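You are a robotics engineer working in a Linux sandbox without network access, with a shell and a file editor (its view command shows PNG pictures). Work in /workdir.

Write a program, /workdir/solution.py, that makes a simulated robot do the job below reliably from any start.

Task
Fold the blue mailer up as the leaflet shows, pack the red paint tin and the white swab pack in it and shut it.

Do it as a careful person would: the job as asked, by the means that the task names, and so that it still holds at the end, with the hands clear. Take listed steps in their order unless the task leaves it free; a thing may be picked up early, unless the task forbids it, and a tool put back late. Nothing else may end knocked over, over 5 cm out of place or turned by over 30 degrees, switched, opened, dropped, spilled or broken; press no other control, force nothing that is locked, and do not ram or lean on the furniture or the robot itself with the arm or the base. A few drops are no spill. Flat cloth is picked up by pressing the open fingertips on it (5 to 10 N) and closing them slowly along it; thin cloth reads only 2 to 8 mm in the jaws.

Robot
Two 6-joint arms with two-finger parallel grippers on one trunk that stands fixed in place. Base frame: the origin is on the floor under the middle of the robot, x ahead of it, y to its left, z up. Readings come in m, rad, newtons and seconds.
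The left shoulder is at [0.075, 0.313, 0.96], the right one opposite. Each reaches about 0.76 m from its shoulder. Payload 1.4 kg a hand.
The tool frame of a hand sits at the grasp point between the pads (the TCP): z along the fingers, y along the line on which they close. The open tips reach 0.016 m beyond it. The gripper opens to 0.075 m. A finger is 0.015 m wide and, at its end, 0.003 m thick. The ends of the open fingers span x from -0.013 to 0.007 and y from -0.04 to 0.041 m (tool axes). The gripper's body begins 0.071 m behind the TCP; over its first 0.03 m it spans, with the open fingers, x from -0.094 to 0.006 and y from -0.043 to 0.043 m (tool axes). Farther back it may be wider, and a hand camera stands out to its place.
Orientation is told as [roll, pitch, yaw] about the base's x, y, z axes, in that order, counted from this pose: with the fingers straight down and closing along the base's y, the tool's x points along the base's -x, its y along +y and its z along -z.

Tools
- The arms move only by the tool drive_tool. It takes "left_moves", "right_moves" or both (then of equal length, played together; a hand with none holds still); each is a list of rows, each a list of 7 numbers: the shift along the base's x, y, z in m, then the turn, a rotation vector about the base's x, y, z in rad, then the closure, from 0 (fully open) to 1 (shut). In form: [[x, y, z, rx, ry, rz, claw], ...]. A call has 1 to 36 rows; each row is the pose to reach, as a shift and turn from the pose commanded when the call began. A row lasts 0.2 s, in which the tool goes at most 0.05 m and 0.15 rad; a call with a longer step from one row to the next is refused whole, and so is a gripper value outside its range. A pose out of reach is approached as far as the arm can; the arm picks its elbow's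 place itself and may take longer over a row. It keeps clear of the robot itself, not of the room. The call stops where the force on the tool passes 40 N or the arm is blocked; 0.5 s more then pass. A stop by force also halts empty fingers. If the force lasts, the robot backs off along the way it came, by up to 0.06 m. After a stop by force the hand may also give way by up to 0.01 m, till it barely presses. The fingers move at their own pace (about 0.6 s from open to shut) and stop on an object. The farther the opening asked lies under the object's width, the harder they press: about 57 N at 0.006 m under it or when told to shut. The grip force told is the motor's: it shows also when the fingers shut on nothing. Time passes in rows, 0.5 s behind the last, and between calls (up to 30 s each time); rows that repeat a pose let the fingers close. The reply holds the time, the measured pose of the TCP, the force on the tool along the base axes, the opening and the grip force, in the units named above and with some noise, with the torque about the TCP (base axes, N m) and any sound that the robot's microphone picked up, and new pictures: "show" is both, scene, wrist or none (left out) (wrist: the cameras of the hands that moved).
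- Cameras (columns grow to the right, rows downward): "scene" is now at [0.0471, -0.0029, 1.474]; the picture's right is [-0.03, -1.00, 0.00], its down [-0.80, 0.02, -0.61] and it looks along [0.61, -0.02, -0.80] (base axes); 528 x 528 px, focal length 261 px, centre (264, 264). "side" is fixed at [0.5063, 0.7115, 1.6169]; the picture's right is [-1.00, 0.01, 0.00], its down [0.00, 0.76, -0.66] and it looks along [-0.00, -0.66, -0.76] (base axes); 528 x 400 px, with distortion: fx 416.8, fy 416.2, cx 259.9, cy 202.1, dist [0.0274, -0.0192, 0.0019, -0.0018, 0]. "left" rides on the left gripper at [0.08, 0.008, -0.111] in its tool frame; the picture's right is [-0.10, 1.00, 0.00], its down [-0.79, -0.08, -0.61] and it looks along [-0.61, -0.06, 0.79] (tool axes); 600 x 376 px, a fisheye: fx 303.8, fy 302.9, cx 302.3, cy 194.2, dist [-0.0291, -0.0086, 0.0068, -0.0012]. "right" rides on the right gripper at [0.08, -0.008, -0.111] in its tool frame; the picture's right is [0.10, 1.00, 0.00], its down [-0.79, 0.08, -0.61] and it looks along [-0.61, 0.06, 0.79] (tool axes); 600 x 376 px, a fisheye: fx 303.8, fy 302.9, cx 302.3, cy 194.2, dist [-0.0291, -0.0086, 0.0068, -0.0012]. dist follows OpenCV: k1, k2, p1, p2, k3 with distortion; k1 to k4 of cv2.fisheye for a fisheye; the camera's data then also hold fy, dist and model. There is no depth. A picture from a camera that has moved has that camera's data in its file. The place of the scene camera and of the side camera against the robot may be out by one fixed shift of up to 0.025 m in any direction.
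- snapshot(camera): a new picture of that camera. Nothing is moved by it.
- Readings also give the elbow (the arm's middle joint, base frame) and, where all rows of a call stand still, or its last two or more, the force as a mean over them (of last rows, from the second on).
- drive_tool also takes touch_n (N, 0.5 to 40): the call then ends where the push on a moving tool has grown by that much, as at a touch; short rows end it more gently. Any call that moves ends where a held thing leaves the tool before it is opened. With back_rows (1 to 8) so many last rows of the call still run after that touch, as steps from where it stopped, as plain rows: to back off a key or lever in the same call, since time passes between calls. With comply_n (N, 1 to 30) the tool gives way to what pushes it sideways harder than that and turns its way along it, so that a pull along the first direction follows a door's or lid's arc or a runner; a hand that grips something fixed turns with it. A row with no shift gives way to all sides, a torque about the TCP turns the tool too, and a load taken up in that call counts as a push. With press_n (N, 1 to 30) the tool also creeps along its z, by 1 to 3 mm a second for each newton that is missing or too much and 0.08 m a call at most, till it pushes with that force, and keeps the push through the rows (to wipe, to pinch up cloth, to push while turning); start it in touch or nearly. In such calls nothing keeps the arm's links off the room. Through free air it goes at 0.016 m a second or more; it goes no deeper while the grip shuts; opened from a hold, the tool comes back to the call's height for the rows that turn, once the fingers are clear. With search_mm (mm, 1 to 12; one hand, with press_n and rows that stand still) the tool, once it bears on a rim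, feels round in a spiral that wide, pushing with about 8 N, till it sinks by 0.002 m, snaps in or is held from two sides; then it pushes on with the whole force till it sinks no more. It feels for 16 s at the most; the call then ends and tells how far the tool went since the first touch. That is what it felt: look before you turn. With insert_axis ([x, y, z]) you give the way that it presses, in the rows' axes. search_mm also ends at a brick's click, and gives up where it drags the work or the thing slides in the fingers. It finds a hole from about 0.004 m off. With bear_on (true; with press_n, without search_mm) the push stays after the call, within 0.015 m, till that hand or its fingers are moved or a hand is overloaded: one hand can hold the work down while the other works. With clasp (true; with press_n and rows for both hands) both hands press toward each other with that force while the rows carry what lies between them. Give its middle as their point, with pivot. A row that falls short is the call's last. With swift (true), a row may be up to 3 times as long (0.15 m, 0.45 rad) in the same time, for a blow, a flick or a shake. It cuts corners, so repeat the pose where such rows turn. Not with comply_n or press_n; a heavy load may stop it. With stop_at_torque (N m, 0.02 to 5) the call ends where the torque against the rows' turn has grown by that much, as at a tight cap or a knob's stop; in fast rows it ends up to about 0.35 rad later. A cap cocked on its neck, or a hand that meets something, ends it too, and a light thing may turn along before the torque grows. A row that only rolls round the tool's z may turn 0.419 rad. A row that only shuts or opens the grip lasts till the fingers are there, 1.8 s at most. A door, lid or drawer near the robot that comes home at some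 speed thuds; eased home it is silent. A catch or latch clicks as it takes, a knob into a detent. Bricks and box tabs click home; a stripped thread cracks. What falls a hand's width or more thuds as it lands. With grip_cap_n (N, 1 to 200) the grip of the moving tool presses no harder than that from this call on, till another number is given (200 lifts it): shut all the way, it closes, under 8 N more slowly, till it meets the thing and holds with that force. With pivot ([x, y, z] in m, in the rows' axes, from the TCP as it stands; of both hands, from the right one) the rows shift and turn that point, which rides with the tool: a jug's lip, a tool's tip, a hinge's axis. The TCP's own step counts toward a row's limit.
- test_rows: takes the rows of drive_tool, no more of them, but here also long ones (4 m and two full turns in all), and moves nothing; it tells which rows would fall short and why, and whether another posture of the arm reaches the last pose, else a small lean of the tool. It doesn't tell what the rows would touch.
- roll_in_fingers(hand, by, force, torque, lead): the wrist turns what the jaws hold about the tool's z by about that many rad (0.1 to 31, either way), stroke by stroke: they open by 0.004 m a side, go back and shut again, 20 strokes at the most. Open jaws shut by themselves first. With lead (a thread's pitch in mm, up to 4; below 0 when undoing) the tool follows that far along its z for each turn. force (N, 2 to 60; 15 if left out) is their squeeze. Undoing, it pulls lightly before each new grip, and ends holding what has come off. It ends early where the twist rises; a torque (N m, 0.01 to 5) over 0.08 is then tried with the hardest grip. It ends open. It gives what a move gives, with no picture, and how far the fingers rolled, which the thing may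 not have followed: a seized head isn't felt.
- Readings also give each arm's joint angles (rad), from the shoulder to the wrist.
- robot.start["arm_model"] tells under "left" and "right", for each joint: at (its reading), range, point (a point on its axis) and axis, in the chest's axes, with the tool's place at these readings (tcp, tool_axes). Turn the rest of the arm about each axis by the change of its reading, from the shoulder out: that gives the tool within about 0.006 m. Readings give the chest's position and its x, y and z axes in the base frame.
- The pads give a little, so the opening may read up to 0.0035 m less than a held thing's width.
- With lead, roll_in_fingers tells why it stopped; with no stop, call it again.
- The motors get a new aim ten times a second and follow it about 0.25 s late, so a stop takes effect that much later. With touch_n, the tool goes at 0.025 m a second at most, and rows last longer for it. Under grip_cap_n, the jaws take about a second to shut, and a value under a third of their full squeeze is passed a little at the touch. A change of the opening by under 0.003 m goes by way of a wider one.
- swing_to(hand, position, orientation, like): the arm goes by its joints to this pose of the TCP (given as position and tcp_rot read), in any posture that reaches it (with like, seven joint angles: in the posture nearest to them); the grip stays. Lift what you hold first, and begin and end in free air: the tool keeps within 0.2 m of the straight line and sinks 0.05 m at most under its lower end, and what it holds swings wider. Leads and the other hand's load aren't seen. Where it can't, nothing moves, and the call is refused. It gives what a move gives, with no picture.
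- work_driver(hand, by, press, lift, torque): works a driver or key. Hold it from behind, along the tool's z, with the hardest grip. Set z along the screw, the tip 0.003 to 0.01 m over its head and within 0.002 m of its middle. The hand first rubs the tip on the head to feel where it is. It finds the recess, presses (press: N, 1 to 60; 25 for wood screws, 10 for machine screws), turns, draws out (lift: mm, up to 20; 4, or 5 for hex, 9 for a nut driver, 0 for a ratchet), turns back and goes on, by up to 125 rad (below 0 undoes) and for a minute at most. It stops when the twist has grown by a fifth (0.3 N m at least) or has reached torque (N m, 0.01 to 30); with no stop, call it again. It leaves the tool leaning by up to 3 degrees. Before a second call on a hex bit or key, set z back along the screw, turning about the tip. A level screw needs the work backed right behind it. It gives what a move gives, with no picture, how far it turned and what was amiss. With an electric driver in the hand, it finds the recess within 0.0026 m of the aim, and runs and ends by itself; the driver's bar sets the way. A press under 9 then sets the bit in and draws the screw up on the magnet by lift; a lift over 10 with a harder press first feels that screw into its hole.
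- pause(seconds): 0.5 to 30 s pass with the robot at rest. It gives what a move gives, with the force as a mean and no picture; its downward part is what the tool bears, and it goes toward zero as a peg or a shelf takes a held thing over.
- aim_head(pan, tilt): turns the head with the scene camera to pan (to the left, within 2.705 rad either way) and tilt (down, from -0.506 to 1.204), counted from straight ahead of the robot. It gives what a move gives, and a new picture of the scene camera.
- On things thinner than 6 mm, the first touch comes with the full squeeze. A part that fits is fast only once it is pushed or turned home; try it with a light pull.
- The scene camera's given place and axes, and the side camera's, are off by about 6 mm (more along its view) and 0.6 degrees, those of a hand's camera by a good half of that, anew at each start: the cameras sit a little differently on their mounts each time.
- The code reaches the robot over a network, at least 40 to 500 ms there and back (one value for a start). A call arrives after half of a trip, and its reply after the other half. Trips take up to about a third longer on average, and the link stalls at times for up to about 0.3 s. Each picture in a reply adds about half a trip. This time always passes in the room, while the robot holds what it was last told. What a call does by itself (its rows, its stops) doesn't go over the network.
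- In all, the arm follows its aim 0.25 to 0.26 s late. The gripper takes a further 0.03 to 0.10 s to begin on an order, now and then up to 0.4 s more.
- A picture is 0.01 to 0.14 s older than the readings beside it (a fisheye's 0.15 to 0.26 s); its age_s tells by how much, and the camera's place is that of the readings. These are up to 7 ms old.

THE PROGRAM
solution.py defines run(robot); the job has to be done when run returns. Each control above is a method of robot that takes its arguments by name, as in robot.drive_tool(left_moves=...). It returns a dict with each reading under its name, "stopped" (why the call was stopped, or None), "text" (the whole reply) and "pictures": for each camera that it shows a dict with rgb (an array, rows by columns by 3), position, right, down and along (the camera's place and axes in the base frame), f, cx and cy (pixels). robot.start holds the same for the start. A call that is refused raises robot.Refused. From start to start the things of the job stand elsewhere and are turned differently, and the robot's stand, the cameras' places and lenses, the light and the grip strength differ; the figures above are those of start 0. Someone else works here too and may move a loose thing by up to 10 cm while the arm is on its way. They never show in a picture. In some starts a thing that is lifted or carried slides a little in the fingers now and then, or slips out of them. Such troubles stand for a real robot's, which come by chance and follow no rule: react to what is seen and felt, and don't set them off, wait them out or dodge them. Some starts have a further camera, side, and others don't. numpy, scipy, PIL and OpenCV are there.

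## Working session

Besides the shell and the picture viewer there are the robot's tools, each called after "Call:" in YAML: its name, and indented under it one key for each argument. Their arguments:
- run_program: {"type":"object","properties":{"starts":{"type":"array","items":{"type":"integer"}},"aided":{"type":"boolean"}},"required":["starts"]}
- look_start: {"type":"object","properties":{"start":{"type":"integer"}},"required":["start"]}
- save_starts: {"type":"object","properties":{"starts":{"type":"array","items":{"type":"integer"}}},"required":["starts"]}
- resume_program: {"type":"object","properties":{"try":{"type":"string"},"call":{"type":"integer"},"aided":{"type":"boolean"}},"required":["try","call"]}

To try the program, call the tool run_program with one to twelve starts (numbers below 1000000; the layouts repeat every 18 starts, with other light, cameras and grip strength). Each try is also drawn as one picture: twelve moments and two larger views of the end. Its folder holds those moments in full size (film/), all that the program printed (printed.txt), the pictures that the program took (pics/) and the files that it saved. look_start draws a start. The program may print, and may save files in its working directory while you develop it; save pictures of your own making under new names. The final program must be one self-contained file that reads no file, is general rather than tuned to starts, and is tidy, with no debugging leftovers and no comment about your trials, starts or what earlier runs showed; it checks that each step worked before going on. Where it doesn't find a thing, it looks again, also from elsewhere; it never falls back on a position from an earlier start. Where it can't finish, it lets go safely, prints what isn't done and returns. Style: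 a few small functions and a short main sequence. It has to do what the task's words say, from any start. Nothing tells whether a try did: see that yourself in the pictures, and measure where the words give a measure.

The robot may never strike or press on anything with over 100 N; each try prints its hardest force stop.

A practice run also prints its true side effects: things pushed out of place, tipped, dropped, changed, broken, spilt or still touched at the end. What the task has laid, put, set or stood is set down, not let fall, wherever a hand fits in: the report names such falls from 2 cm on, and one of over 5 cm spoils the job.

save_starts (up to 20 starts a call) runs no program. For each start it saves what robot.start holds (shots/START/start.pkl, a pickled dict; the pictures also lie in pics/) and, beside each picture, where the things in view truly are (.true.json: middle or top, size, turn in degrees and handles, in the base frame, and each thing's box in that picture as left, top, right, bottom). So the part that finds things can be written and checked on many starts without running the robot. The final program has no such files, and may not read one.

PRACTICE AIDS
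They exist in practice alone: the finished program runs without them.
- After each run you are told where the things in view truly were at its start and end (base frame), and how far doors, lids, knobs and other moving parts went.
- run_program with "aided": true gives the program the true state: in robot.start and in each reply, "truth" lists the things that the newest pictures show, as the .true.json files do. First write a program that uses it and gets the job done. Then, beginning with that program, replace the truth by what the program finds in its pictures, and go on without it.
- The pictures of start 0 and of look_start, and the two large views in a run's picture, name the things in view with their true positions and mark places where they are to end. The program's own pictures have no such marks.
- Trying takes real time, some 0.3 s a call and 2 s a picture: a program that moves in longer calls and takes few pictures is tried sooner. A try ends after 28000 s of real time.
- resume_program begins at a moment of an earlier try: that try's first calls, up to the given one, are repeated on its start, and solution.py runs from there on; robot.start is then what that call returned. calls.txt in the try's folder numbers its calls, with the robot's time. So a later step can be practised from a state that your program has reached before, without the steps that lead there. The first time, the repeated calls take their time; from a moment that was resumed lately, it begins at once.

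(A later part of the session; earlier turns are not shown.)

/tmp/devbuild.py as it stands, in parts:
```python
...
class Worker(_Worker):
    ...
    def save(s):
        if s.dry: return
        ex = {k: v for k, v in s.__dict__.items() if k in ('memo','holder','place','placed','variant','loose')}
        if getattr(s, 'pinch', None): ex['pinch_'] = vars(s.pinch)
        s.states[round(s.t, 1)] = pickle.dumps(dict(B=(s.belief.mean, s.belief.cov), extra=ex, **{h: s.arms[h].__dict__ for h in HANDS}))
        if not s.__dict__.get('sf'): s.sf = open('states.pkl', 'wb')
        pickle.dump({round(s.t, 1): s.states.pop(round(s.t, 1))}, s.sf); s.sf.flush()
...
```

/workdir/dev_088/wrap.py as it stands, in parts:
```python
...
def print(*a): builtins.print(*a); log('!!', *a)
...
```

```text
truly, at the start (base frame, m): blue mailer middle [0.437, 0.057, 0.741], turned -86.0 degrees; red paint tin middle [0.528, 0.406, 0.749], turned 172.0 degrees; blue mailer inside top [0.441, 0.057, 0.743], turned -86.0 degrees; white swab pack middle [0.572, -0.282, 0.75], turned 108.0 degrees; blue mailer left inner wall middle [0.422, 0.258, 0.741], turned to 0.0 degrees (shut 90.0, open 0.0); blue mailer left wall top middle [0.424, 0.223, 0.741], turned to 0.0 degrees (shut 90.0, open 0.0); blue mailer left front ear middle [0.338, 0.171, 0.741], turned to -0.0 degrees (shut 90.0, open 0.0); blue mailer left outer wall middle [0.427, 0.187, 0.741], turned to -0.0 degrees (shut 90.0, open 0.0); blue mailer right inner wall middle [0.452, -0.145, 0.741], turned to 0.0 degrees (shut 90.0, open 0.0)
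truly, at the end (base frame, m): blue mailer middle [0.353, -0.001, 0.741], turned -95.0 degrees; red paint tin middle [0.352, 0.003, 0.752], turned 85.0 degrees; blue mailer inside top [0.357, -0.001, 0.743], turned -95.0 degrees; white swab pack middle [0.353, -0.007, 0.772], turned -96.0 degrees; blue mailer left wall top middle [0.361, 0.094, 0.807], turned to 88.0 degrees (shut 90.0, open 0.0); blue mailer left back ear middle [0.395, 0.091, 0.774], turned to 89.5 degrees (shut 90.0, open 0.0); blue mailer right back ear middle [0.38, -0.098, 0.774], turned to 89.5 degrees (shut 90.0, open 0.0); blue mailer right wall top middle [0.345, -0.096, 0.807], turned to 88.0 degrees (shut 90.0, open 0.0); blue mailer left outer wall middle [0.361, 0.098, 0.774], turned to 89.5 degrees (shut 90.0, open 0.0); blue mailer left lid wing middle [0.366, 0.086, 0.78], turned to 89.1 degrees (shut 90.0, open 0.0); blue mailer left inner wall middle [0.36, 0.09, 0.775], turned to 91.4 degrees (shut 90.0, open 0.0); blue mailer right outer wall middle [0.345, -0.099, 0.774], turned to 89.5 degrees (shut 90.0, open 0.0); blue mailer right lid wing middle [0.353, -0.088, 0.78], turned to 89.1 degrees (shut 90.0, open 0.0); blue mailer right inner wall middle [0.346, -0.092, 0.775], turned to 91.4 degrees (shut 90.0, open 0.0); blue mailer left front ear middle [0.325, 0.097, 0.775], turned to 89.5 degrees (shut 90.0, open 0.0); blue mailer right front ear middle [0.309, -0.093, 0.775], turned to 89.5 degrees (shut 90.0, open 0.0)
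truly, parts that move: blue mailer left inner wall turns from 90 (shut) to 0 (open) degrees: 0 at the start, 0 to 110.5 on the way, 91.4 at the end; blue mailer left wall top turns from 90 (shut) to 0 (open) degrees: 0 at the start, 0 to 97.8 on the way, 88 at the end; blue mailer left front ear turns from 90 (shut) to 0 (open) degrees: -0 at the start, -0 to 163.3 on the way, 89.5 at the end; blue mailer left outer wall turns from 90 (shut) to 0 (open) degrees: -0 at the start, -0.1 to 90.4 on the way, 89.5 at the end; blue mailer right inner wall turns from 90 (shut) to 0 (open) degrees: 0 at the start, 0 to 110.3 on the way, 91.4 at the end; blue mailer right wall top turns from 90 (shut) to 0 (open) degrees: 0 at the start, 0 to 91.2 on the way, 88 at the end; blue mailer right front ear turns from 90 (shut) to 0 (open) degrees: -0 at the start, -0 to 169.3 on the way, 89.5 at the end; blue mailer left back ear turns from 90 (shut) to 0 (open) degrees: 0 at the start, -4.5 to 172 on the way, 89.5 at the end
Not yet: the lid's wing is not raised
Not yet: the lid's wing is not raised
Not yet: the lid's wing is not raised

start 123: the program ran to its end; ended at 599 s after 288 calls; force stops 0; side effects: none; picture: runs/089_start123/film.png
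truly, at the start (base frame, m): blue mailer middle [0.284, -0.054, 0.741], turned -54.0 degrees; red paint tin middle [0.442, 0.273, 0.749], turned -134.0 degrees; blue mailer inside top [0.288, -0.052, 0.743], turned -54.0 degrees; white swab pack middle [0.258, -0.412, 0.75], turned -158.0 degrees; measuring jug middle [0.52, 0.65, 0.982], turned 100.0 degrees; blue mailer right front ear middle [0.282, -0.205, 0.741], turned to -0.0 degrees (shut 90.0, open 0.0); blue mailer right wall top middle [0.382, -0.19, 0.741], turned to 0.0 degrees (shut 90.0, open 0.0); blue mailer right outer wall middle [0.361, -0.16, 0.741], turned to -0.0 degrees (shut 90.0, open 0.0); blue mailer right inner wall middle [0.403, -0.218, 0.741], turned to 0.0 degrees (shut 90.0, open 0.0); blue mailer front wall middle [0.21, -0.108, 0.741], turned to 0.0 degrees (shut 90.0, open 0.0); blue mailer right back ear middle [0.428, -0.1, 0.741], turned to 0.0 degrees (shut 90.0, open 0.0); sponge middle [0.4, 0.81, 0.926]; blue mailer back wall middle [0.359, -0.001, 0.741], turned to -0.0 degrees (shut 90.0, open 0.0); top sink unit drawer middle [0.447, 0.781, 0.787], slid to 0.0 (shut 0.0, open 0.475); blue mailer right lid wing middle [0.497, -0.038, 0.741], turned to 0.0 degrees (shut 90.0, open 0.0); blue mailer left lid wing middle [0.367, 0.142, 0.741], turned to 0.0 degrees (shut 90.0, open 0.0)
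truly, at the end (base frame, m): blue mailer middle [0.329, 0.001, 0.741], turned -93.0 degrees; red paint tin middle [0.331, 0.008, 0.752], turned 88.0 degrees; blue mailer inside top [0.333, 0.001, 0.743], turned -93.0 degrees; white swab pack middle [0.332, -0.009, 0.772], turned -92.0 degrees; blue mailer right back ear middle [0.358, -0.096, 0.774], turned to 89.5 degrees (shut 90.0, open 0.0); blue mailer left wall top middle [0.335, 0.096, 0.807], turned to 83.0 degrees (shut 90.0, open 0.0); blue mailer left back ear middle [0.369, 0.094, 0.774], turned to 89.5 degrees (shut 90.0, open 0.0); blue mailer right wall top middle [0.323, -0.094, 0.807], turned to 88.2 degrees (shut 90.0, open 0.0); blue mailer left outer wall middle [0.335, 0.099, 0.774], turned to 89.6 degrees (shut 90.0, open 0.0); blue mailer right outer wall middle [0.323, -0.097, 0.774], turned to 89.5 degrees (shut 90.0, open 0.0); blue mailer left lid wing middle [0.34, 0.088, 0.78], turned to 89.1 degrees (shut 90.0, open 0.0); blue mailer right lid wing middle [0.33, -0.087, 0.78], turned to 89.1 degrees (shut 90.0, open 0.0); blue mailer left inner wall middle [0.335, 0.092, 0.775], turned to 96.3 degrees (shut 90.0, open 0.0); blue mailer right inner wall middle [0.324, -0.09, 0.775], turned to 91.1 degrees (shut 90.0, open 0.0); blue mailer left front ear middle [0.299, 0.098, 0.775], turned to 89.5 degrees (shut 90.0, open 0.0); blue mailer right front ear middle [0.287, -0.092, 0.775], turned to 89.5 degrees (shut 90.0, open 0.0)
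truly, parts that move: blue mailer right front ear turns from 90 (shut) to 0 (open) degrees: -0 at the start, -0 to 171.2 on the way, 89.5 at the end; blue mailer right wall top turns from 90 (shut) to 0 (open) degrees: 0 at the start, 0 to 89.6 on the way, 88.2 at the end; blue mailer right outer wall turns from 90 (shut) to 0 (open) degrees: -0 at the start, -0 to 90.4 on the way, 89.5 at the end; blue mailer right inner wall turns from 90 (shut) to 0 (open) degrees: 0 at the start, 0 to 110.4 on the way, 91.1 at the end; blue mailer front wall turns from 90 (shut) to 0 (open) degrees: 0 at the start, 0 to 88.4 on the way, 83.9 at the end; blue mailer right back ear turns from 90 (shut) to 0 (open) degrees: 0 at the start, -1.9 to 162.2 on the way, 89.5 at the end; blue mailer back wall turns from 90 (shut) to 0 (open) degrees: -0 at the start, -0 to 137.1 on the way, 86.5 at the end; top sink unit drawer slides from 0 (shut) to 475 (open) mm: 0 at the start, 0 to 0 on the way, 0 at the end

start 76: the program ran to its end; ended at 591 s after 282 calls; force stops 0; side effects: none; picture: runs/089_start76/film.png
truly, at the start (base frame, m): blue mailer middle [0.381, -0.094, 0.741], turned -108.0 degrees; red paint tin middle [0.504, 0.193, 0.749], turned -19.0 degrees; blue mailer inside top [0.385, -0.095, 0.743], turned -108.0 degrees; white swab pack middle [0.539, -0.479, 0.75], turned 26.0 degrees; measuring jug middle [0.62, 0.6, 0.982], turned 100.0 degrees; sponge middle [0.5, 0.76, 0.926]; blue mailer right inner wall middle [0.319, -0.286, 0.741], turned to 0.0 degrees (shut 90.0, open 0.0); top sink unit drawer middle [0.547, 0.731, 0.787], slid to 0.0 (shut 0.0, open 0.475); blue mailer right wall top middle [0.33, -0.253, 0.741],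 turned to 0.0 degrees (shut 90.0, open 0.0); blue mailer right outer wall middle [0.341, -0.218, 0.741], turned to -0.0 degrees (shut 90.0, open 0.0); blue mailer left inner wall middle [0.444, 0.098, 0.741], turned to 0.0 degrees (shut 90.0, open 0.0); blue mailer right front ear middle [0.258, -0.181, 0.741], turned to -0.0 degrees (shut 90.0, open 0.0); blue mailer right back ear middle [0.43, -0.237, 0.741], turned to 0.0 degrees (shut 90.0, open 0.0); blue mailer left wall top middle [0.433, 0.065, 0.741], turned to 0.0 degrees (shut 90.0, open 0.0)
truly, at the end (base frame, m): blue mailer middle [0.329, -0.043, 0.741], turned -96.0 degrees; red paint tin middle [0.33, -0.036, 0.752], turned -97.0 degrees; blue mailer inside top [0.333, -0.043, 0.743], turned -96.0 degrees; white swab pack middle [0.328, -0.052, 0.772], turned 84.0 degrees; blue mailer left wall top middle [0.339, 0.052, 0.807], turned to 86.5 degrees (shut 90.0, open 0.0); blue mailer right back ear middle [0.354, -0.141, 0.775], turned to 89.5 degrees (shut 90.0, open 0.0); blue mailer left back ear middle [0.374, 0.048, 0.775], turned to 89.5 degrees (shut 90.0, open 0.0); blue mailer right wall top middle [0.319, -0.138, 0.807], turned to 87.6 degrees (shut 90.0, open 0.0); blue mailer left outer wall middle [0.34, 0.055, 0.774], turned to 89.5 degrees (shut 90.0, open 0.0); blue mailer left lid wing middle [0.346, 0.043, 0.78], turned to 90.1 degrees (shut 90.0, open 0.0); blue mailer right lid wing middle [0.327, -0.131, 0.78], turned to 89.1 degrees (shut 90.0, open 0.0); blue mailer left inner wall middle [0.339, 0.048, 0.775], turned to 92.8 degrees (shut 90.0, open 0.0); blue mailer right outer wall middle [0.318, -0.141, 0.774], turned to 89.5 degrees (shut 90.0, open 0.0); blue mailer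 right inner wall middle [0.319, -0.134, 0.775], turned to 91.8 degrees (shut 90.0, open 0.0); blue mailer left front ear middle [0.303, 0.056, 0.775], turned to 89.5 degrees (shut 90.0, open 0.0); blue mailer right front ear middle [0.283, -0.134, 0.775], turned to 89.5 degrees (shut 90.0, open 0.0)
truly, parts that move: blue mailer right inner wall turns from 90 (shut) to 0 (open) degrees: 0 at the start, 0 to 109.2 on the way, 91.8 at the end; top sink unit drawer slides from 0 (shut) to 475 (open) mm: 0 at the start, 0 to 0 on the way, 0 at the end; blue mailer right wall top turns from 90 (shut) to 0 (open) degrees: 0 at the start, 0 to 89.6 on the way, 87.6 at the end; blue mailer right outer wall turns from 90 (shut) to 0 (open) degrees: -0 at the start, -0.4 to 90.6 on the way, 89.5 at the end; blue mailer left inner wall turns from 90 (shut) to 0 (open) degrees: 0 at the start, 0 to 109.9 on the way, 92.8 at the end; blue mailer right front ear turns from 90 (shut) to 0 (open) degrees: -0 at the start, -0 to 172 on the way, 89.5 at the end; blue mailer right back ear turns from 90 (shut) to 0 (open) degrees: 0 at the start, -4.5 to 170.3 on the way, 89.5 at the end; blue mailer left wall top turns from 90 (shut) to 0 (open) degrees: 0 at the start, 0 to 90.7 on the way, 86.5 at the end

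start 71: the program ran to its end; ended at 622 s after 277 calls; force stops 0; side effects: none; picture: runs/089_start71/film.png
truly, at the start (base frame, m): blue mailer middle [0.404, -0.054, 0.741], turned -72.0 degrees; red paint tin middle [0.49, 0.293, 0.749], turned 42.0 degrees; blue mailer inside top [0.408, -0.052, 0.743], turned -72.0 degrees; white swab pack middle [0.534, -0.421, 0.75], turned 75.0 degrees; blue mailer left front ear middle [0.281, 0.034, 0.741], turned to -0.0 degrees (shut 90.0, open 0.0); blue mailer left inner wall middle [0.341, 0.138, 0.741], turned to 0.0 degrees (shut 90.0, open 0.0); blue mailer left wall top middle [0.352, 0.105, 0.741], turned to 0.0 degrees (shut 90.0, open 0.0); blue mailer left outer wall middle [0.363, 0.071, 0.741], turned to -0.0 degrees (shut 90.0, open 0.0); blue mailer front wall middle [0.317, -0.082, 0.741], turned to 0.0 degrees (shut 90.0, open 0.0); blue mailer left back ear middle [0.452, 0.09, 0.741], turned to 0.0 degrees (shut 90.0, open 0.0); blue mailer right front ear middle [0.356, -0.197, 0.741], turned to -0.0 degrees (shut 90.0, open 0.0); blue mailer back wall middle [0.491, -0.025, 0.741], turned to -0.0 degrees (shut 90.0, open 0.0); blue mailer right inner wall middle [0.467, -0.246, 0.741], turned to 0.0 degrees (shut 90.0, open 0.0); blue mailer left lid wing middle [0.543, 0.108, 0.741], turned to 0.0 degrees (shut 90.0, open 0.0); blue mailer right wall top middle [0.456, -0.212, 0.741], turned to 0.0 degrees (shut 90.0, open 0.0); blue mailer right outer wall middle [0.445, -0.178, 0.741], turned to -0.0 degrees (shut 90.0, open 0.0)
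truly, at the end (base frame, m): blue mailer middle [0.347, 0.0, 0.741], turned -97.0 degrees; red paint tin middle [0.348, 0.008, 0.752], turned -98.0 degrees; blue mailer inside top [0.351, 0.0, 0.743], turned -97.0 degrees; blue mailer left wall top middle [0.359, 0.095, 0.807], turned to 86.1 degrees (shut 90.0, open 0.0); blue mailer right back ear middle [0.37, -0.099, 0.775], turned to 89.5 degrees (shut 90.0, open 0.0); blue mailer left back ear middle [0.394, 0.09, 0.775], turned to 89.5 degrees (shut 90.0, open 0.0); blue mailer right wall top middle [0.335, -0.094, 0.807], turned to 87.4 degrees (shut 90.0, open 0.0); blue mailer left outer wall middle [0.359, 0.098, 0.774], turned to 89.5 degrees (shut 90.0, open 0.0); blue mailer left lid wing middle [0.365, 0.086, 0.78], turned to 89.1 degrees (shut 90.0, open 0.0); blue mailer left inner wall middle [0.358, 0.091, 0.775], turned to 93.2 degrees (shut 90.0, open 0.0); blue mailer right lid wing middle [0.343, -0.087, 0.78], turned to 89.5 degrees (shut 90.0, open 0.0); blue mailer right outer wall middle [0.335, -0.098, 0.774], turned to 89.5 degrees (shut 90.0, open 0.0); blue mailer right inner wall middle [0.335, -0.091, 0.775], turned to 91.9 degrees (shut 90.0, open 0.0); blue mailer left front ear middle [0.323, 0.099, 0.775], turned to 89.5 degrees (shut 90.0, open 0.0); blue mailer right front ear middle [0.299, -0.09, 0.775], turned to 89.5 degrees (shut 90.0, open 0.0); blue mailer back wall middle [0.408, -0.008, 0.774], turned to 85.7 degrees (shut 90.0, open 0.0)
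truly, parts that move: blue mailer left front ear turns from 90 (shut) to 0 (open) degrees: -0 at the start, -0 to 162.8 on the way, 89.5 at the end; blue mailer left inner wall turns from 90 (shut) to 0 (open) degrees: 0 at the start, 0 to 108.4 on the way, 93.2 at the end; blue mailer left wall top turns from 90 (shut) to 0 (open) degrees: 0 at the start, 0 to 89.3 on the way, 86.1 at the end; blue mailer left outer wall turns from 90 (shut) to 0 (open) degrees: -0 at the start, -0.1 to 90.4 on the way, 89.5 at the end; blue mailer front wall turns from 90 (shut) to 0 (open) degrees: 0 at the start, 0 to 88.1 on the way, 83.9 at the end; blue mailer left back ear turns from 90 (shut) to 0 (open) degrees: 0 at the start, -4.9 to 172 on the way, 89.5 at the end; blue mailer right front ear turns from 90 (shut) to 0 (open) degrees: -0 at the start, -0 to 170.9 on the way, 89.5 at the end; blue mailer back wall turns from 90 (shut) to 0 (open) degrees: -0 at the start, -0 to 138.9 on the way, 85.7 at the end

start 106: the program ran to its end; ended at 682 s after 286 calls; force stops 0; side effects: none; picture: runs/089_start106/film.png
truly, at the start (base frame, m): blue mailer middle [0.321, -0.111, 0.741], turned -84.0 degrees; red paint tin middle [0.44, 0.133, 0.749], turned 76.0 degrees; blue mailer inside top [0.325, -0.11, 0.743], turned -84.0 degrees; white swab pack middle [0.331, -0.417, 0.75], turned -56.0 degrees; blue mailer left outer wall middle [0.307, 0.019, 0.741], turned to -0.0 degrees (shut 90.0, open 0.0); blue mailer right front ear middle [0.244, -0.241, 0.741], turned to -0.0 degrees (shut 90.0, open 0.0); blue mailer left front ear middle [0.219, 0.0, 0.741], turned to -0.0 degrees (shut 90.0, open 0.0); blue mailer left wall top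 middle [0.304, 0.055, 0.741], turned to 0.0 degrees (shut 90.0, open 0.0); blue mailer right wall top middle [0.339, -0.277, 0.741], turned to 0.0 degrees (shut 90.0, open 0.0); blue mailer right inner wall middle [0.343, -0.312, 0.741], turned to 0.0 degrees (shut 90.0, open 0.0); blue mailer right outer wall middle [0.335, -0.241, 0.741], turned to -0.0 degrees (shut 90.0, open 0.0); blue mailer left inner wall middle [0.3, 0.09, 0.741], turned to 0.0 degrees (shut 90.0, open 0.0); blue mailer left back ear middle [0.398, 0.019, 0.741], turned to 0.0 degrees (shut 90.0, open 0.0); blue mailer front wall middle [0.231, -0.12, 0.741], turned to 0.0 degrees (shut 90.0, open 0.0); blue mailer right back ear middle [0.424, -0.222, 0.741], turned to 0.0 degrees (shut 90.0, open 0.0); blue mailer back wall middle [0.412, -0.101, 0.741], turned to -0.0 degrees (shut 90.0, open 0.0)
truly, at the end (base frame, m): blue mailer middle [0.337, -0.061, 0.741], turned -101.0 degrees; red paint tin middle [0.336, -0.054, 0.752], turned -102.0 degrees; blue mailer inside top [0.341, -0.062, 0.743], turned -101.0 degrees; white swab pack middle [0.337, -0.064, 0.772], turned 79.0 degrees; blue mailer left wall top middle [0.356, 0.032, 0.807], turned to 88.1 degrees (shut 90.0, open 0.0); blue mailer right back ear middle [0.354, -0.161, 0.774], turned to 89.5 degrees (shut 90.0, open 0.0); blue mailer left back ear middle [0.39, 0.025, 0.774], turned to 89.5 degrees (shut 90.0, open 0.0); blue mailer left outer wall middle [0.356, 0.035, 0.774], turned to 89.5 degrees (shut 90.0, open 0.0); blue mailer right wall top middle [0.319, -0.155, 0.807], turned to 87.9 degrees (shut 90.0, open 0.0); blue mailer left lid wing middle [0.36, 0.023, 0.78], turned to 89.1 degrees (shut 90.0,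 open 0.0); blue mailer left inner wall middle [0.355, 0.028, 0.775], turned to 91.3 degrees (shut 90.0, open 0.0); blue mailer right lid wing middle [0.327, -0.148, 0.78], turned to 89.1 degrees (shut 90.0, open 0.0); blue mailer right outer wall middle [0.319, -0.158, 0.774], turned to 89.5 degrees (shut 90.0, open 0.0); blue mailer right inner wall middle [0.32, -0.151, 0.775], turned to 91.5 degrees (shut 90.0, open 0.0); blue mailer left front ear middle [0.32, 0.039, 0.775], turned to 89.5 degrees (shut 90.0, open 0.0); blue mailer right front ear middle [0.284, -0.148, 0.775], turned to 89.5 degrees (shut 90.0, open 0.0)
truly, parts that move: blue mailer left outer wall turns from 90 (shut) to 0 (open) degrees: -0 at the start, -0.2 to 90.4 on the way, 89.5 at the end; blue mailer right front ear turns from 90 (shut) to 0 (open) degrees: -0 at the start, -0 to 167.7 on the way, 89.5 at the end; blue mailer left front ear turns from 90 (shut) to 0 (open) degrees: -0 at the start, -0 to 163.7 on the way, 89.5 at the end; blue mailer left wall top turns from 90 (shut) to 0 (open) degrees: 0 at the start, 0 to 92.8 on the way, 88.1 at the end; blue mailer right wall top turns from 90 (shut) to 0 (open) degrees: 0 at the start, 0 to 89.8 on the way, 87.9 at the end; blue mailer right inner wall turns from 90 (shut) to 0 (open) degrees: 0 at the start, 0 to 111.3 on the way, 91.5 at the end; blue mailer right outer wall turns from 90 (shut) to 0 (open) degrees: -0 at the start, -0 to 90.5 on the way, 89.5 at the end; blue mailer left inner wall turns from 90 (shut) to 0 (open) degrees: 0 at the start, 0 to 105.3 on the way, 91.3 at the end
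Not yet: the tin is not laid aside

start 60: the program ran to its end; ended at 680 s after 300 calls; force stops 0; side effects: none; picture: runs/089_start60/film.png
truly, at the start (base frame, m): blue mailer middle [0.393, 0.061, 0.741], turned -81.0 degrees; red paint tin middle [0.438, 0.381, 0.749], turned 3.0 degrees; blue mailer inside top [0.397, 0.062, 0.743], turned -81.0 degrees; white swab pack middle [0.311, -0.238, 0.75], turned 136.0 degrees; blue mailer left inner wall middle [0.362, 0.261, 0.741], turned to 0.0 degrees (shut 90.0, open 0.0); blue mailer left wall top middle [0.368, 0.226, 0.741], turned to 0.0 degrees (shut 90.0, open 0.0); blue mailer left outer wall middle [0.373, 0.191, 0.741], turned to -0.0 degrees (shut 90.0, open 0.0); blue mailer left front ear middle [0.285, 0.168, 0.741], turned to -0.0 degrees (shut 90.0, open 0.0); blue mailer left back ear middle [0.464, 0.194, 0.741], turned to 0.0 degrees (shut 90.0, open 0.0); blue mailer right front ear middle [0.322, -0.072, 0.741], turned to -0.0 degrees (shut 90.0, open 0.0); blue mailer front wall middle [0.302, 0.048, 0.741], turned to 0.0 degrees (shut 90.0, open 0.0); blue mailer left lid wing middle [0.556, 0.198, 0.741], turned to 0.0 degrees (shut 90.0, open 0.0); blue mailer right outer wall middle [0.412, -0.068, 0.741], turned to -0.0 degrees (shut 90.0, open 0.0); blue mailer right wall top middle [0.418, -0.104, 0.741], turned to 0.0 degrees (shut 90.0, open 0.0); blue mailer back wall middle [0.483, 0.075, 0.741], turned to -0.0 degrees (shut 90.0, open 0.0); blue mailer right inner wall middle [0.423, -0.139, 0.741], turned to 0.0 degrees (shut 90.0, open 0.0)
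truly, at the end (base frame, m): blue mailer middle [0.351, -0.013, 0.741], turned -97.0 degrees; red paint tin middle [0.352, -0.007, 0.752], turned -98.0 degrees; blue mailer inside top [0.354, -0.014, 0.743], turned -97.0 degrees; white swab pack middle [0.351, -0.015, 0.772], turned -98.0 degrees; blue mailer left wall top middle [0.363, 0.081, 0.807], turned to 88.0 degrees (shut 90.0, open 0.0); blue mailer left back ear middle [0.397, 0.077, 0.774], turned to 89.5 degrees (shut 90.0, open 0.0); blue mailer right back ear middle [0.372, -0.112, 0.774], turned to 89.5 degrees (shut 90.0, open 0.0); blue mailer right wall top middle [0.338, -0.107, 0.807], turned to 88.3 degrees (shut 90.0, open 0.0); blue mailer left outer wall middle [0.363, 0.085, 0.774], turned to 89.5 degrees (shut 90.0, open 0.0); blue mailer left lid wing middle [0.366, 0.073, 0.78], turned to 89.1 degrees (shut 90.0, open 0.0); blue mailer left inner wall middle [0.362, 0.078, 0.775], turned to 91.4 degrees (shut 90.0, open 0.0); blue mailer right outer wall middle [0.338, -0.111, 0.774], turned to 89.5 degrees (shut 90.0, open 0.0); blue mailer right lid wing middle [0.344, -0.1, 0.78], turned to 89.1 degrees (shut 90.0, open 0.0); blue mailer right inner wall middle [0.339, -0.104, 0.775], turned to 91.1 degrees (shut 90.0, open 0.0); blue mailer left front ear middle [0.327, 0.086, 0.775], turned to 89.5 degrees (shut 90.0, open 0.0); blue mailer right front ear middle [0.302, -0.103, 0.775], turned to 89.5 degrees (shut 90.0, open 0.0)
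truly, parts that move: blue mailer left inner wall turns from 90 (shut) to 0 (open) degrees: 0 at the start, 0 to 110.5 on the way, 91.4 at the end; blue mailer left wall top turns from 90 (shut) to 0 (open) degrees: 0 at the start, 0 to 96.6 on the way, 88 at the end; blue mailer left outer wall turns from 90 (shut) to 0 (open) degrees: -0 at the start, -0.1 to 90.4 on the way, 89.5 at the end; blue mailer left front ear turns from 90 (shut) to 0 (open) degrees: -0 at the start, -0 to 163.5 on the way, 89.5 at the end; blue mailer left back ear turns from 90 (shut) to 0 (open) degrees: 0 at the start, -4.5 to 171.9 on the way, 89.5 at the end; blue mailer right front ear turns from 90 (shut) to 0 (open) degrees: -0 at the start, -0 to 168.2 on the way, 89.5 at the end; blue mailer front wall turns from 90 (shut) to 0 (open) degrees: 0 at the start, 0 to 89.7 on the way, 84.1 at the end; blue mailer left lid wing turns from 90 (shut) to 0 (open) degrees: 0 at the start, 0 to 167 on the way, 89.1 at the end
Not yet: the lid's wing is not raised

start 72: the program ran to its end; ended at 625 s after 294 calls; force stops 0; side effects: none; picture: runs/089_start72/film.png
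truly, at the start (base frame, m): blue mailer middle [0.447, 0.069, 0.741], turned -67.0 degrees; red paint tin middle [0.642, 0.345, 0.749], turned -39.0 degrees; blue mailer inside top [0.451, 0.071, 0.743], turned -67.0 degrees; white swab pack middle [0.668, -0.35, 0.75], turned 31.0 degrees; blue mailer left inner wall middle [0.367, 0.254, 0.741], turned to 0.0 degrees (shut 90.0, open 0.0); blue mailer left wall top middle [0.381, 0.222, 0.741], turned to 0.0 degrees (shut 90.0, open 0.0); blue mailer left outer wall middle [0.395, 0.189, 0.741], turned to -0.0 degrees (shut 90.0, open 0.0); blue mailer left back ear middle [0.482, 0.216, 0.741], turned to 0.0 degrees (shut 90.0, open 0.0); blue mailer right front ear middle [0.413, -0.078, 0.741], turned to -0.0 degrees (shut 90.0, open 0.0)
truly, at the end (base frame, m): blue mailer middle [0.345, -0.003, 0.741], turned -95.0 degrees; red paint tin middle [0.346, 0.004, 0.752], turned -95.0 degrees; blue mailer inside top [0.349, -0.003, 0.743], turned -95.0 degrees; white swab pack middle [0.346, -0.006, 0.772], turned 86.0 degrees; blue mailer left wall top middle [0.353, 0.092, 0.807], turned to 83.1 degrees (shut 90.0, open 0.0); blue mailer left back ear middle [0.387, 0.089, 0.774], turned to 89.5 degrees (shut 90.0, open 0.0); blue mailer right back ear middle [0.37, -0.1, 0.774], turned to 89.5 degrees (shut 90.0, open 0.0); blue mailer right wall top middle [0.336, -0.097, 0.807], turned to 87.4 degrees (shut 90.0, open 0.0); blue mailer left outer wall middle [0.353, 0.096, 0.774], turned to 89.6 degrees (shut 90.0, open 0.0); blue mailer left lid wing middle [0.357, 0.084, 0.78], turned to 89.1 degrees (shut 90.0, open 0.0); blue mailer left inner wall middle [0.352, 0.089, 0.775], turned to 96.2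 degrees (shut 90.0, open 0.0); blue mailer right outer wall middle [0.336, -0.101, 0.774], turned to 89.5 degrees (shut 90.0, open 0.0); blue mailer right lid wing middle [0.342, -0.09, 0.78], turned to 89.1 degrees (shut 90.0, open 0.0); blue mailer right inner wall middle [0.337, -0.094, 0.775], turned to 92.0 degrees (shut 90.0, open 0.0); blue mailer left front ear middle [0.317, 0.095, 0.775], turned to 89.5 degrees (shut 90.0, open 0.0); blue mailer right front ear middle [0.3, -0.094, 0.775], turned to 89.5 degrees (shut 90.0, open 0.0)
truly, parts that move: blue mailer left inner wall turns from 90 (shut) to 0 (open) degrees: 0 at the start, 0 to 110.9 on the way, 96.2 at the end; blue mailer left wall top turns from 90 (shut) to 0 (open) degrees: 0 at the start, 0 to 89.3 on the way, 83.1 at the end; blue mailer left outer wall turns from 90 (shut) to 0 (open) degrees: -0 at the start, -0.1 to 90.4 on the way, 89.6 at the end; blue mailer left back ear turns from 90 (shut) to 0 (open) degrees: 0 at the start, -4.6 to 171.9 on the way, 89.5 at the end; blue mailer right front ear turns from 90 (shut) to 0 (open) degrees: -0 at the start, -0.2 to 168 on the way, 89.5 at the end; blue mailer left front ear turns from 90 (shut) to 0 (open) degrees: -0 at the start, -0 to 163.1 on the way, 89.5 at the end; blue mailer front wall turns from 90 (shut) to 0 (open) degrees: 0 at the start, -0.1 to 88.6 on the way, 83.9 at the end; blue mailer right inner wall turns from 90 (shut) to 0 (open) degrees: 0 at the start, 0 to 110.7 on the way, 92 at the end
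```

```bash
cd /workdir && cp solution.py sol_089.py && python3 - <<'EOF'
import glob
from PIL import Image, ImageDraw
ds=sorted(glob.glob('runs/089_start*'))
W,H=420,263
im=Image.new('RGB',(W*4,H*6))
for i,d in enumerate(ds):
    for j,c in enumerate(('left','right')):
        f=sorted(glob.glob(f'{d}/pics/*_{c}.png'))[-1]
        p=Image.open(f).convert('RGB'); p=(p.crop((0,0,300,188)) if c=='left' else p.crop((300,0,600,188))).resize((W,H)); ImageDraw.Draw(p).text((150,H-14),d[9:]+' '+f.split('/')[-1],fill=(255,0,0))
        im.paste(p,(((i%2)*2+j)*W,(i//2)*H))
im.save('/tmp/m089.png')
im=Image.new('RGB',(6*300,4*300))
for r,s in enumerate((65,71)):
    fs=sorted(glob.glob(f'runs/089_start{s}/pics/*_scene.png'))[-12:]
    for k,f in enumerate(fs):
        p=Image.open(f).convert('RGB').crop((140,120,440,420)); ImageDraw.Draw(p).text((4,4),f'{s} '+f.split('/')[-1],fill=(255,0,0))
        im.paste(p,(k%6*300,(2*r+k//6)*300))
im.save('/tmp/m089b.png')
EOF
```

```text
(no output)
```

View /tmp/m089.png

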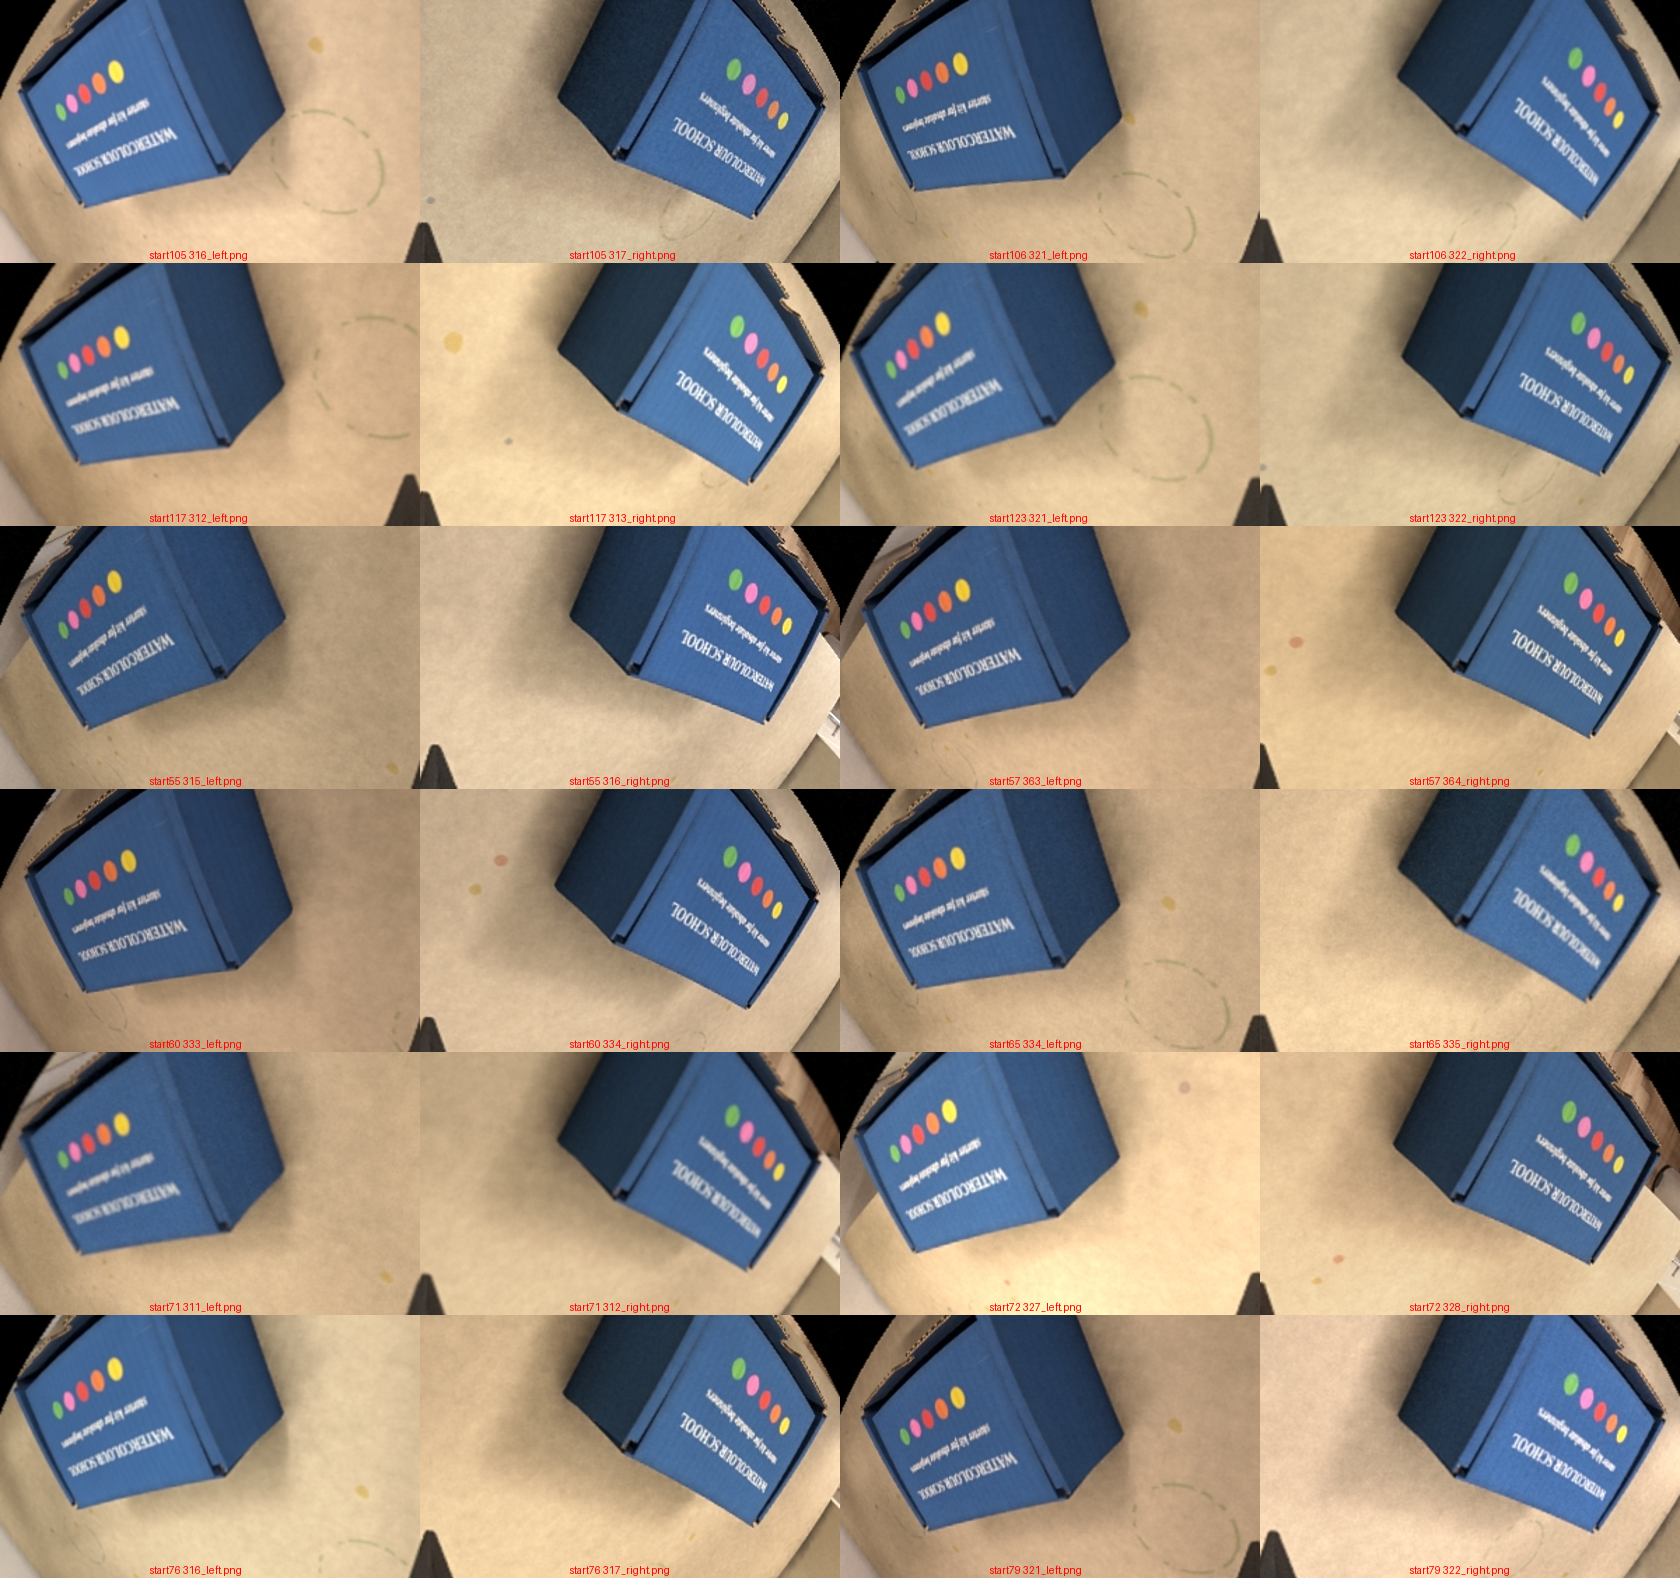

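View /tmp/m089b.png

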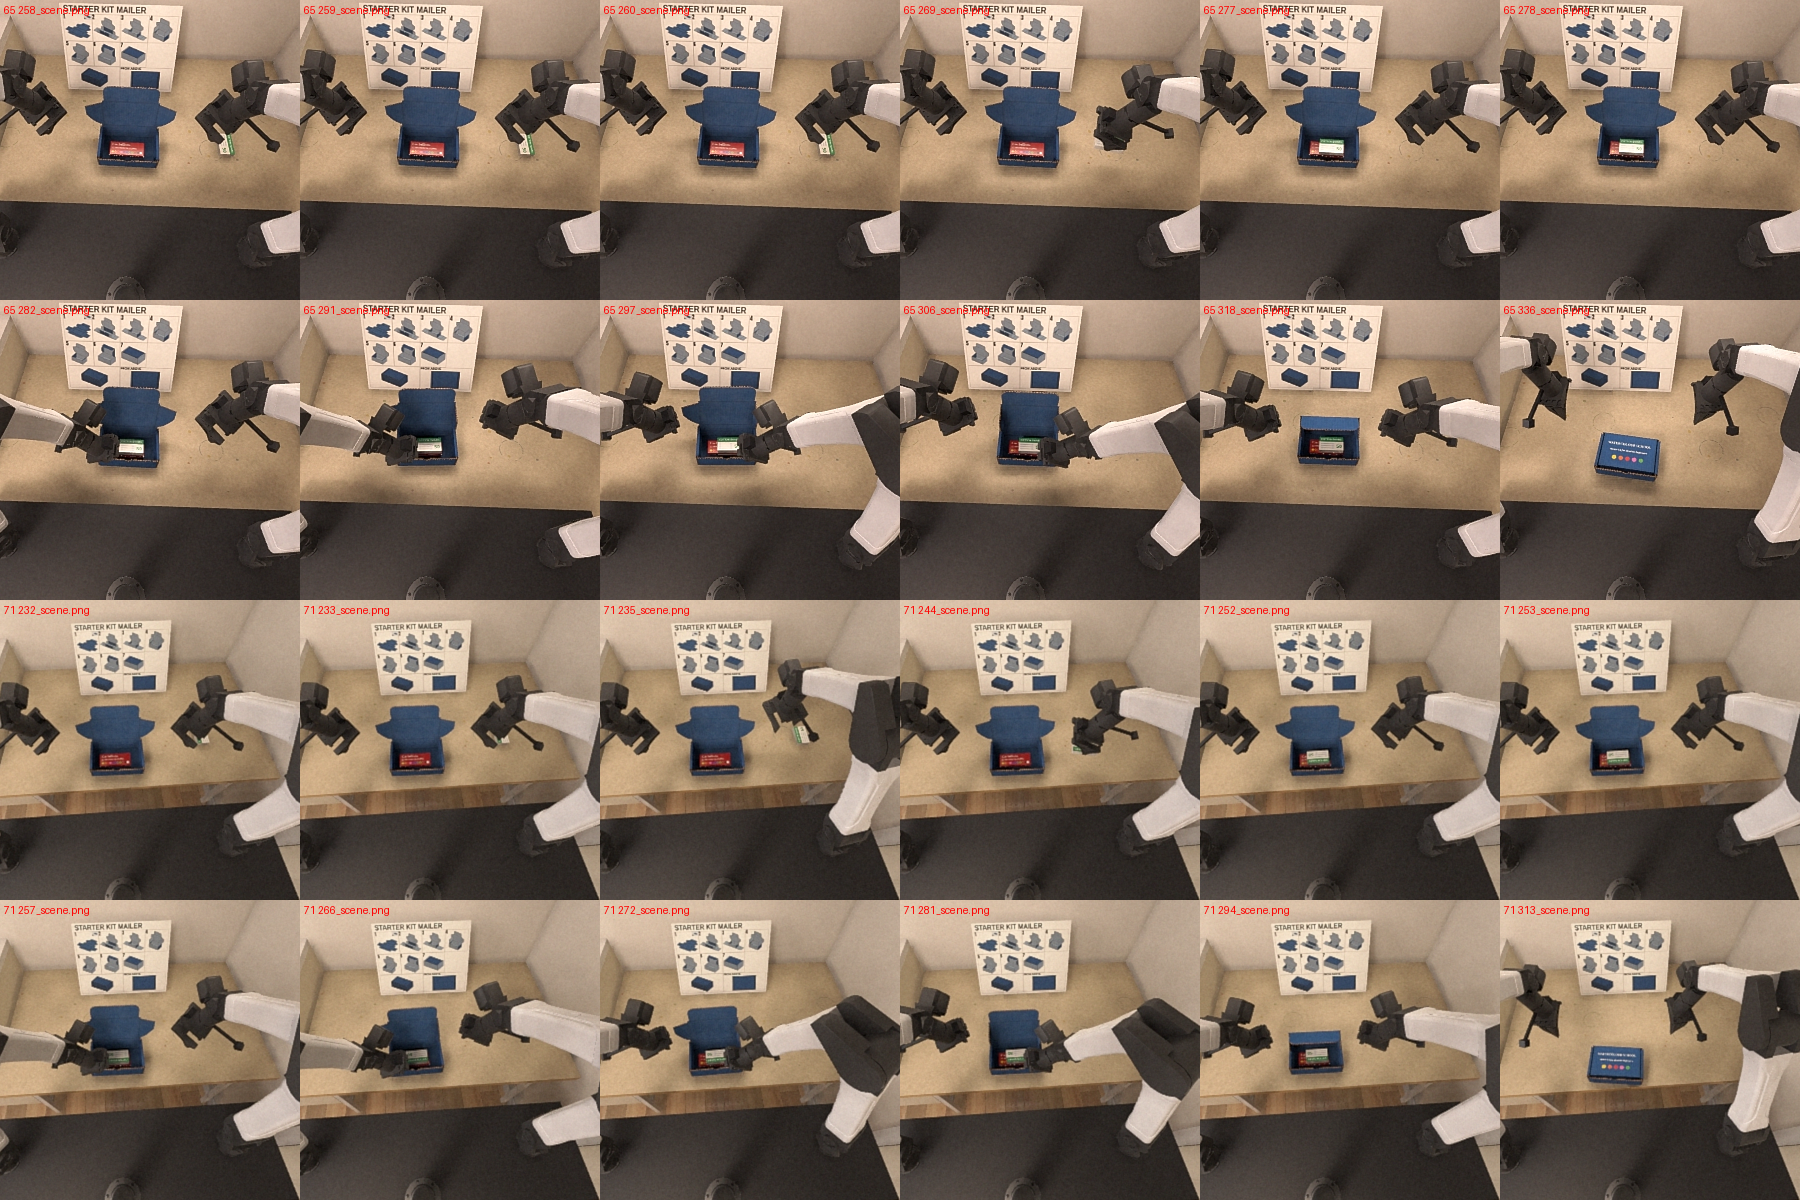

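```bash
cd /workdir && cmp solution.py runs/089_start72/solution.py && echo same; grep -n "#" solution.py | grep -v "# ----" ; grep -c "print(" solution.py; python3 - <<'EOF'
import glob
from PIL import Image, ImageDraw
fs=[f for f in sorted(glob.glob('runs/089_start106/pics/*.png')) if 8<int(f.split('/')[-1][:3])<48 and ('scene' in f or 'left' in f)][:12]
im=Image.new('RGB',(4*400,3*300))
for k,f in enumerate(fs):
    p=Image.open(f).convert('RGB'); p=p.crop((30,120,430,420)) if 'scene' in f else p.resize((400,251)); ImageDraw.Draw(p).text((4,4),f.split('/')[-1],fill=(255,0,0))
    im.paste(p,(k%4*400,k//4*300))
im.save('/tmp/m106.png')
EOF
sed -n 10,42p runs/089_start106/calls.txt | paste - - -
```

```text
same
69:    STIFFNESS = np.radians([65, 65, 65, 15, 10, 10])        # N m per degree
70:    FRICTION = np.array([0.22, 0.68, 0.5, 0.45, 0.5, 0.42])  # degrees of lag
71:    FLEX = np.array([0.08, 0.09, 0.04, 0.3, 0.2, 0.2])      # degrees per N m, not in the readings
4
10 15.4 s snapshot	11 16.0 s snapshot	12 19.0 s drive_tool
13 19.4 s snapshot	14 20.0 s snapshot	15 21.0 s snapshot
16 23.3 s drive_tool	17 27.4 s drive_tool	18 27.8 s snapshot
19 30.4 s drive_tool	20 33.4 s drive_tool	21 34.7 s drive_tool
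22 37.5 s drive_tool	23 39.5 s drive_tool	24 41.4 s drive_tool
25 43.5 s drive_tool	26 43.8 s snapshot	27 45.8 s drive_tool
28 49.3 s drive_tool	29 49.7 s snapshot	30 52.3 s drive_tool
31 55.4 s drive_tool	32 56.7 s drive_tool	33 59.7 s drive_tool
34 61.6 s drive_tool	35 63.8 s drive_tool	36 66.1 s drive_tool
37 68.2 s drive_tool	38 68.7 s snapshot	39 70.9 s drive_tool
40 74.4 s drive_tool	41 74.8 s snapshot	42 77.3 s drive_tool
```

View /tmp/m106.png

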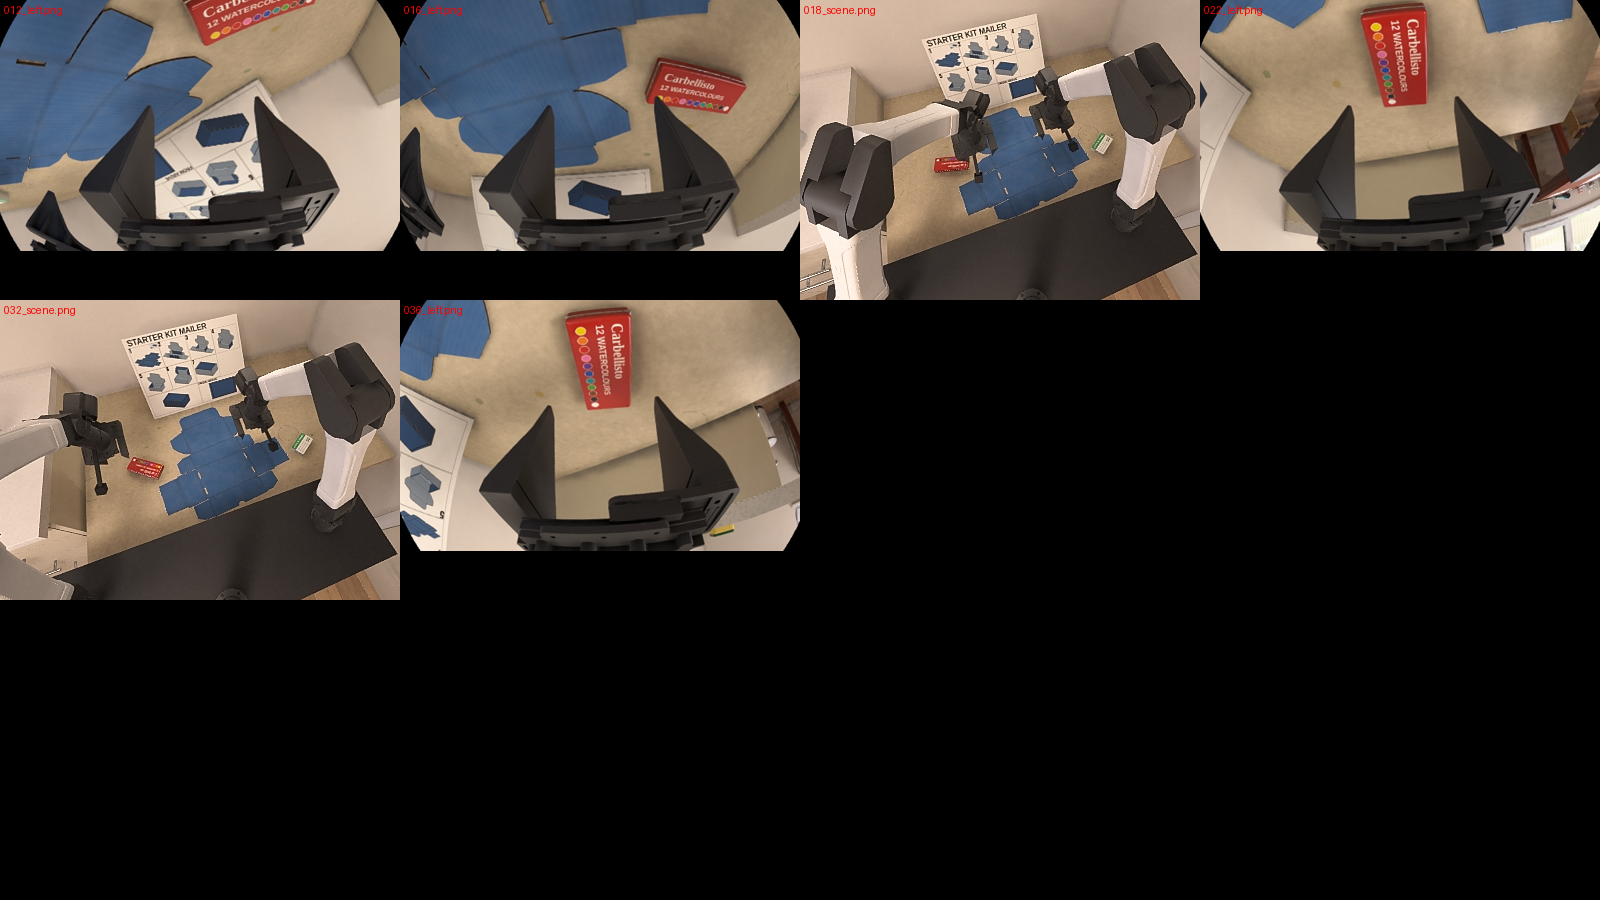

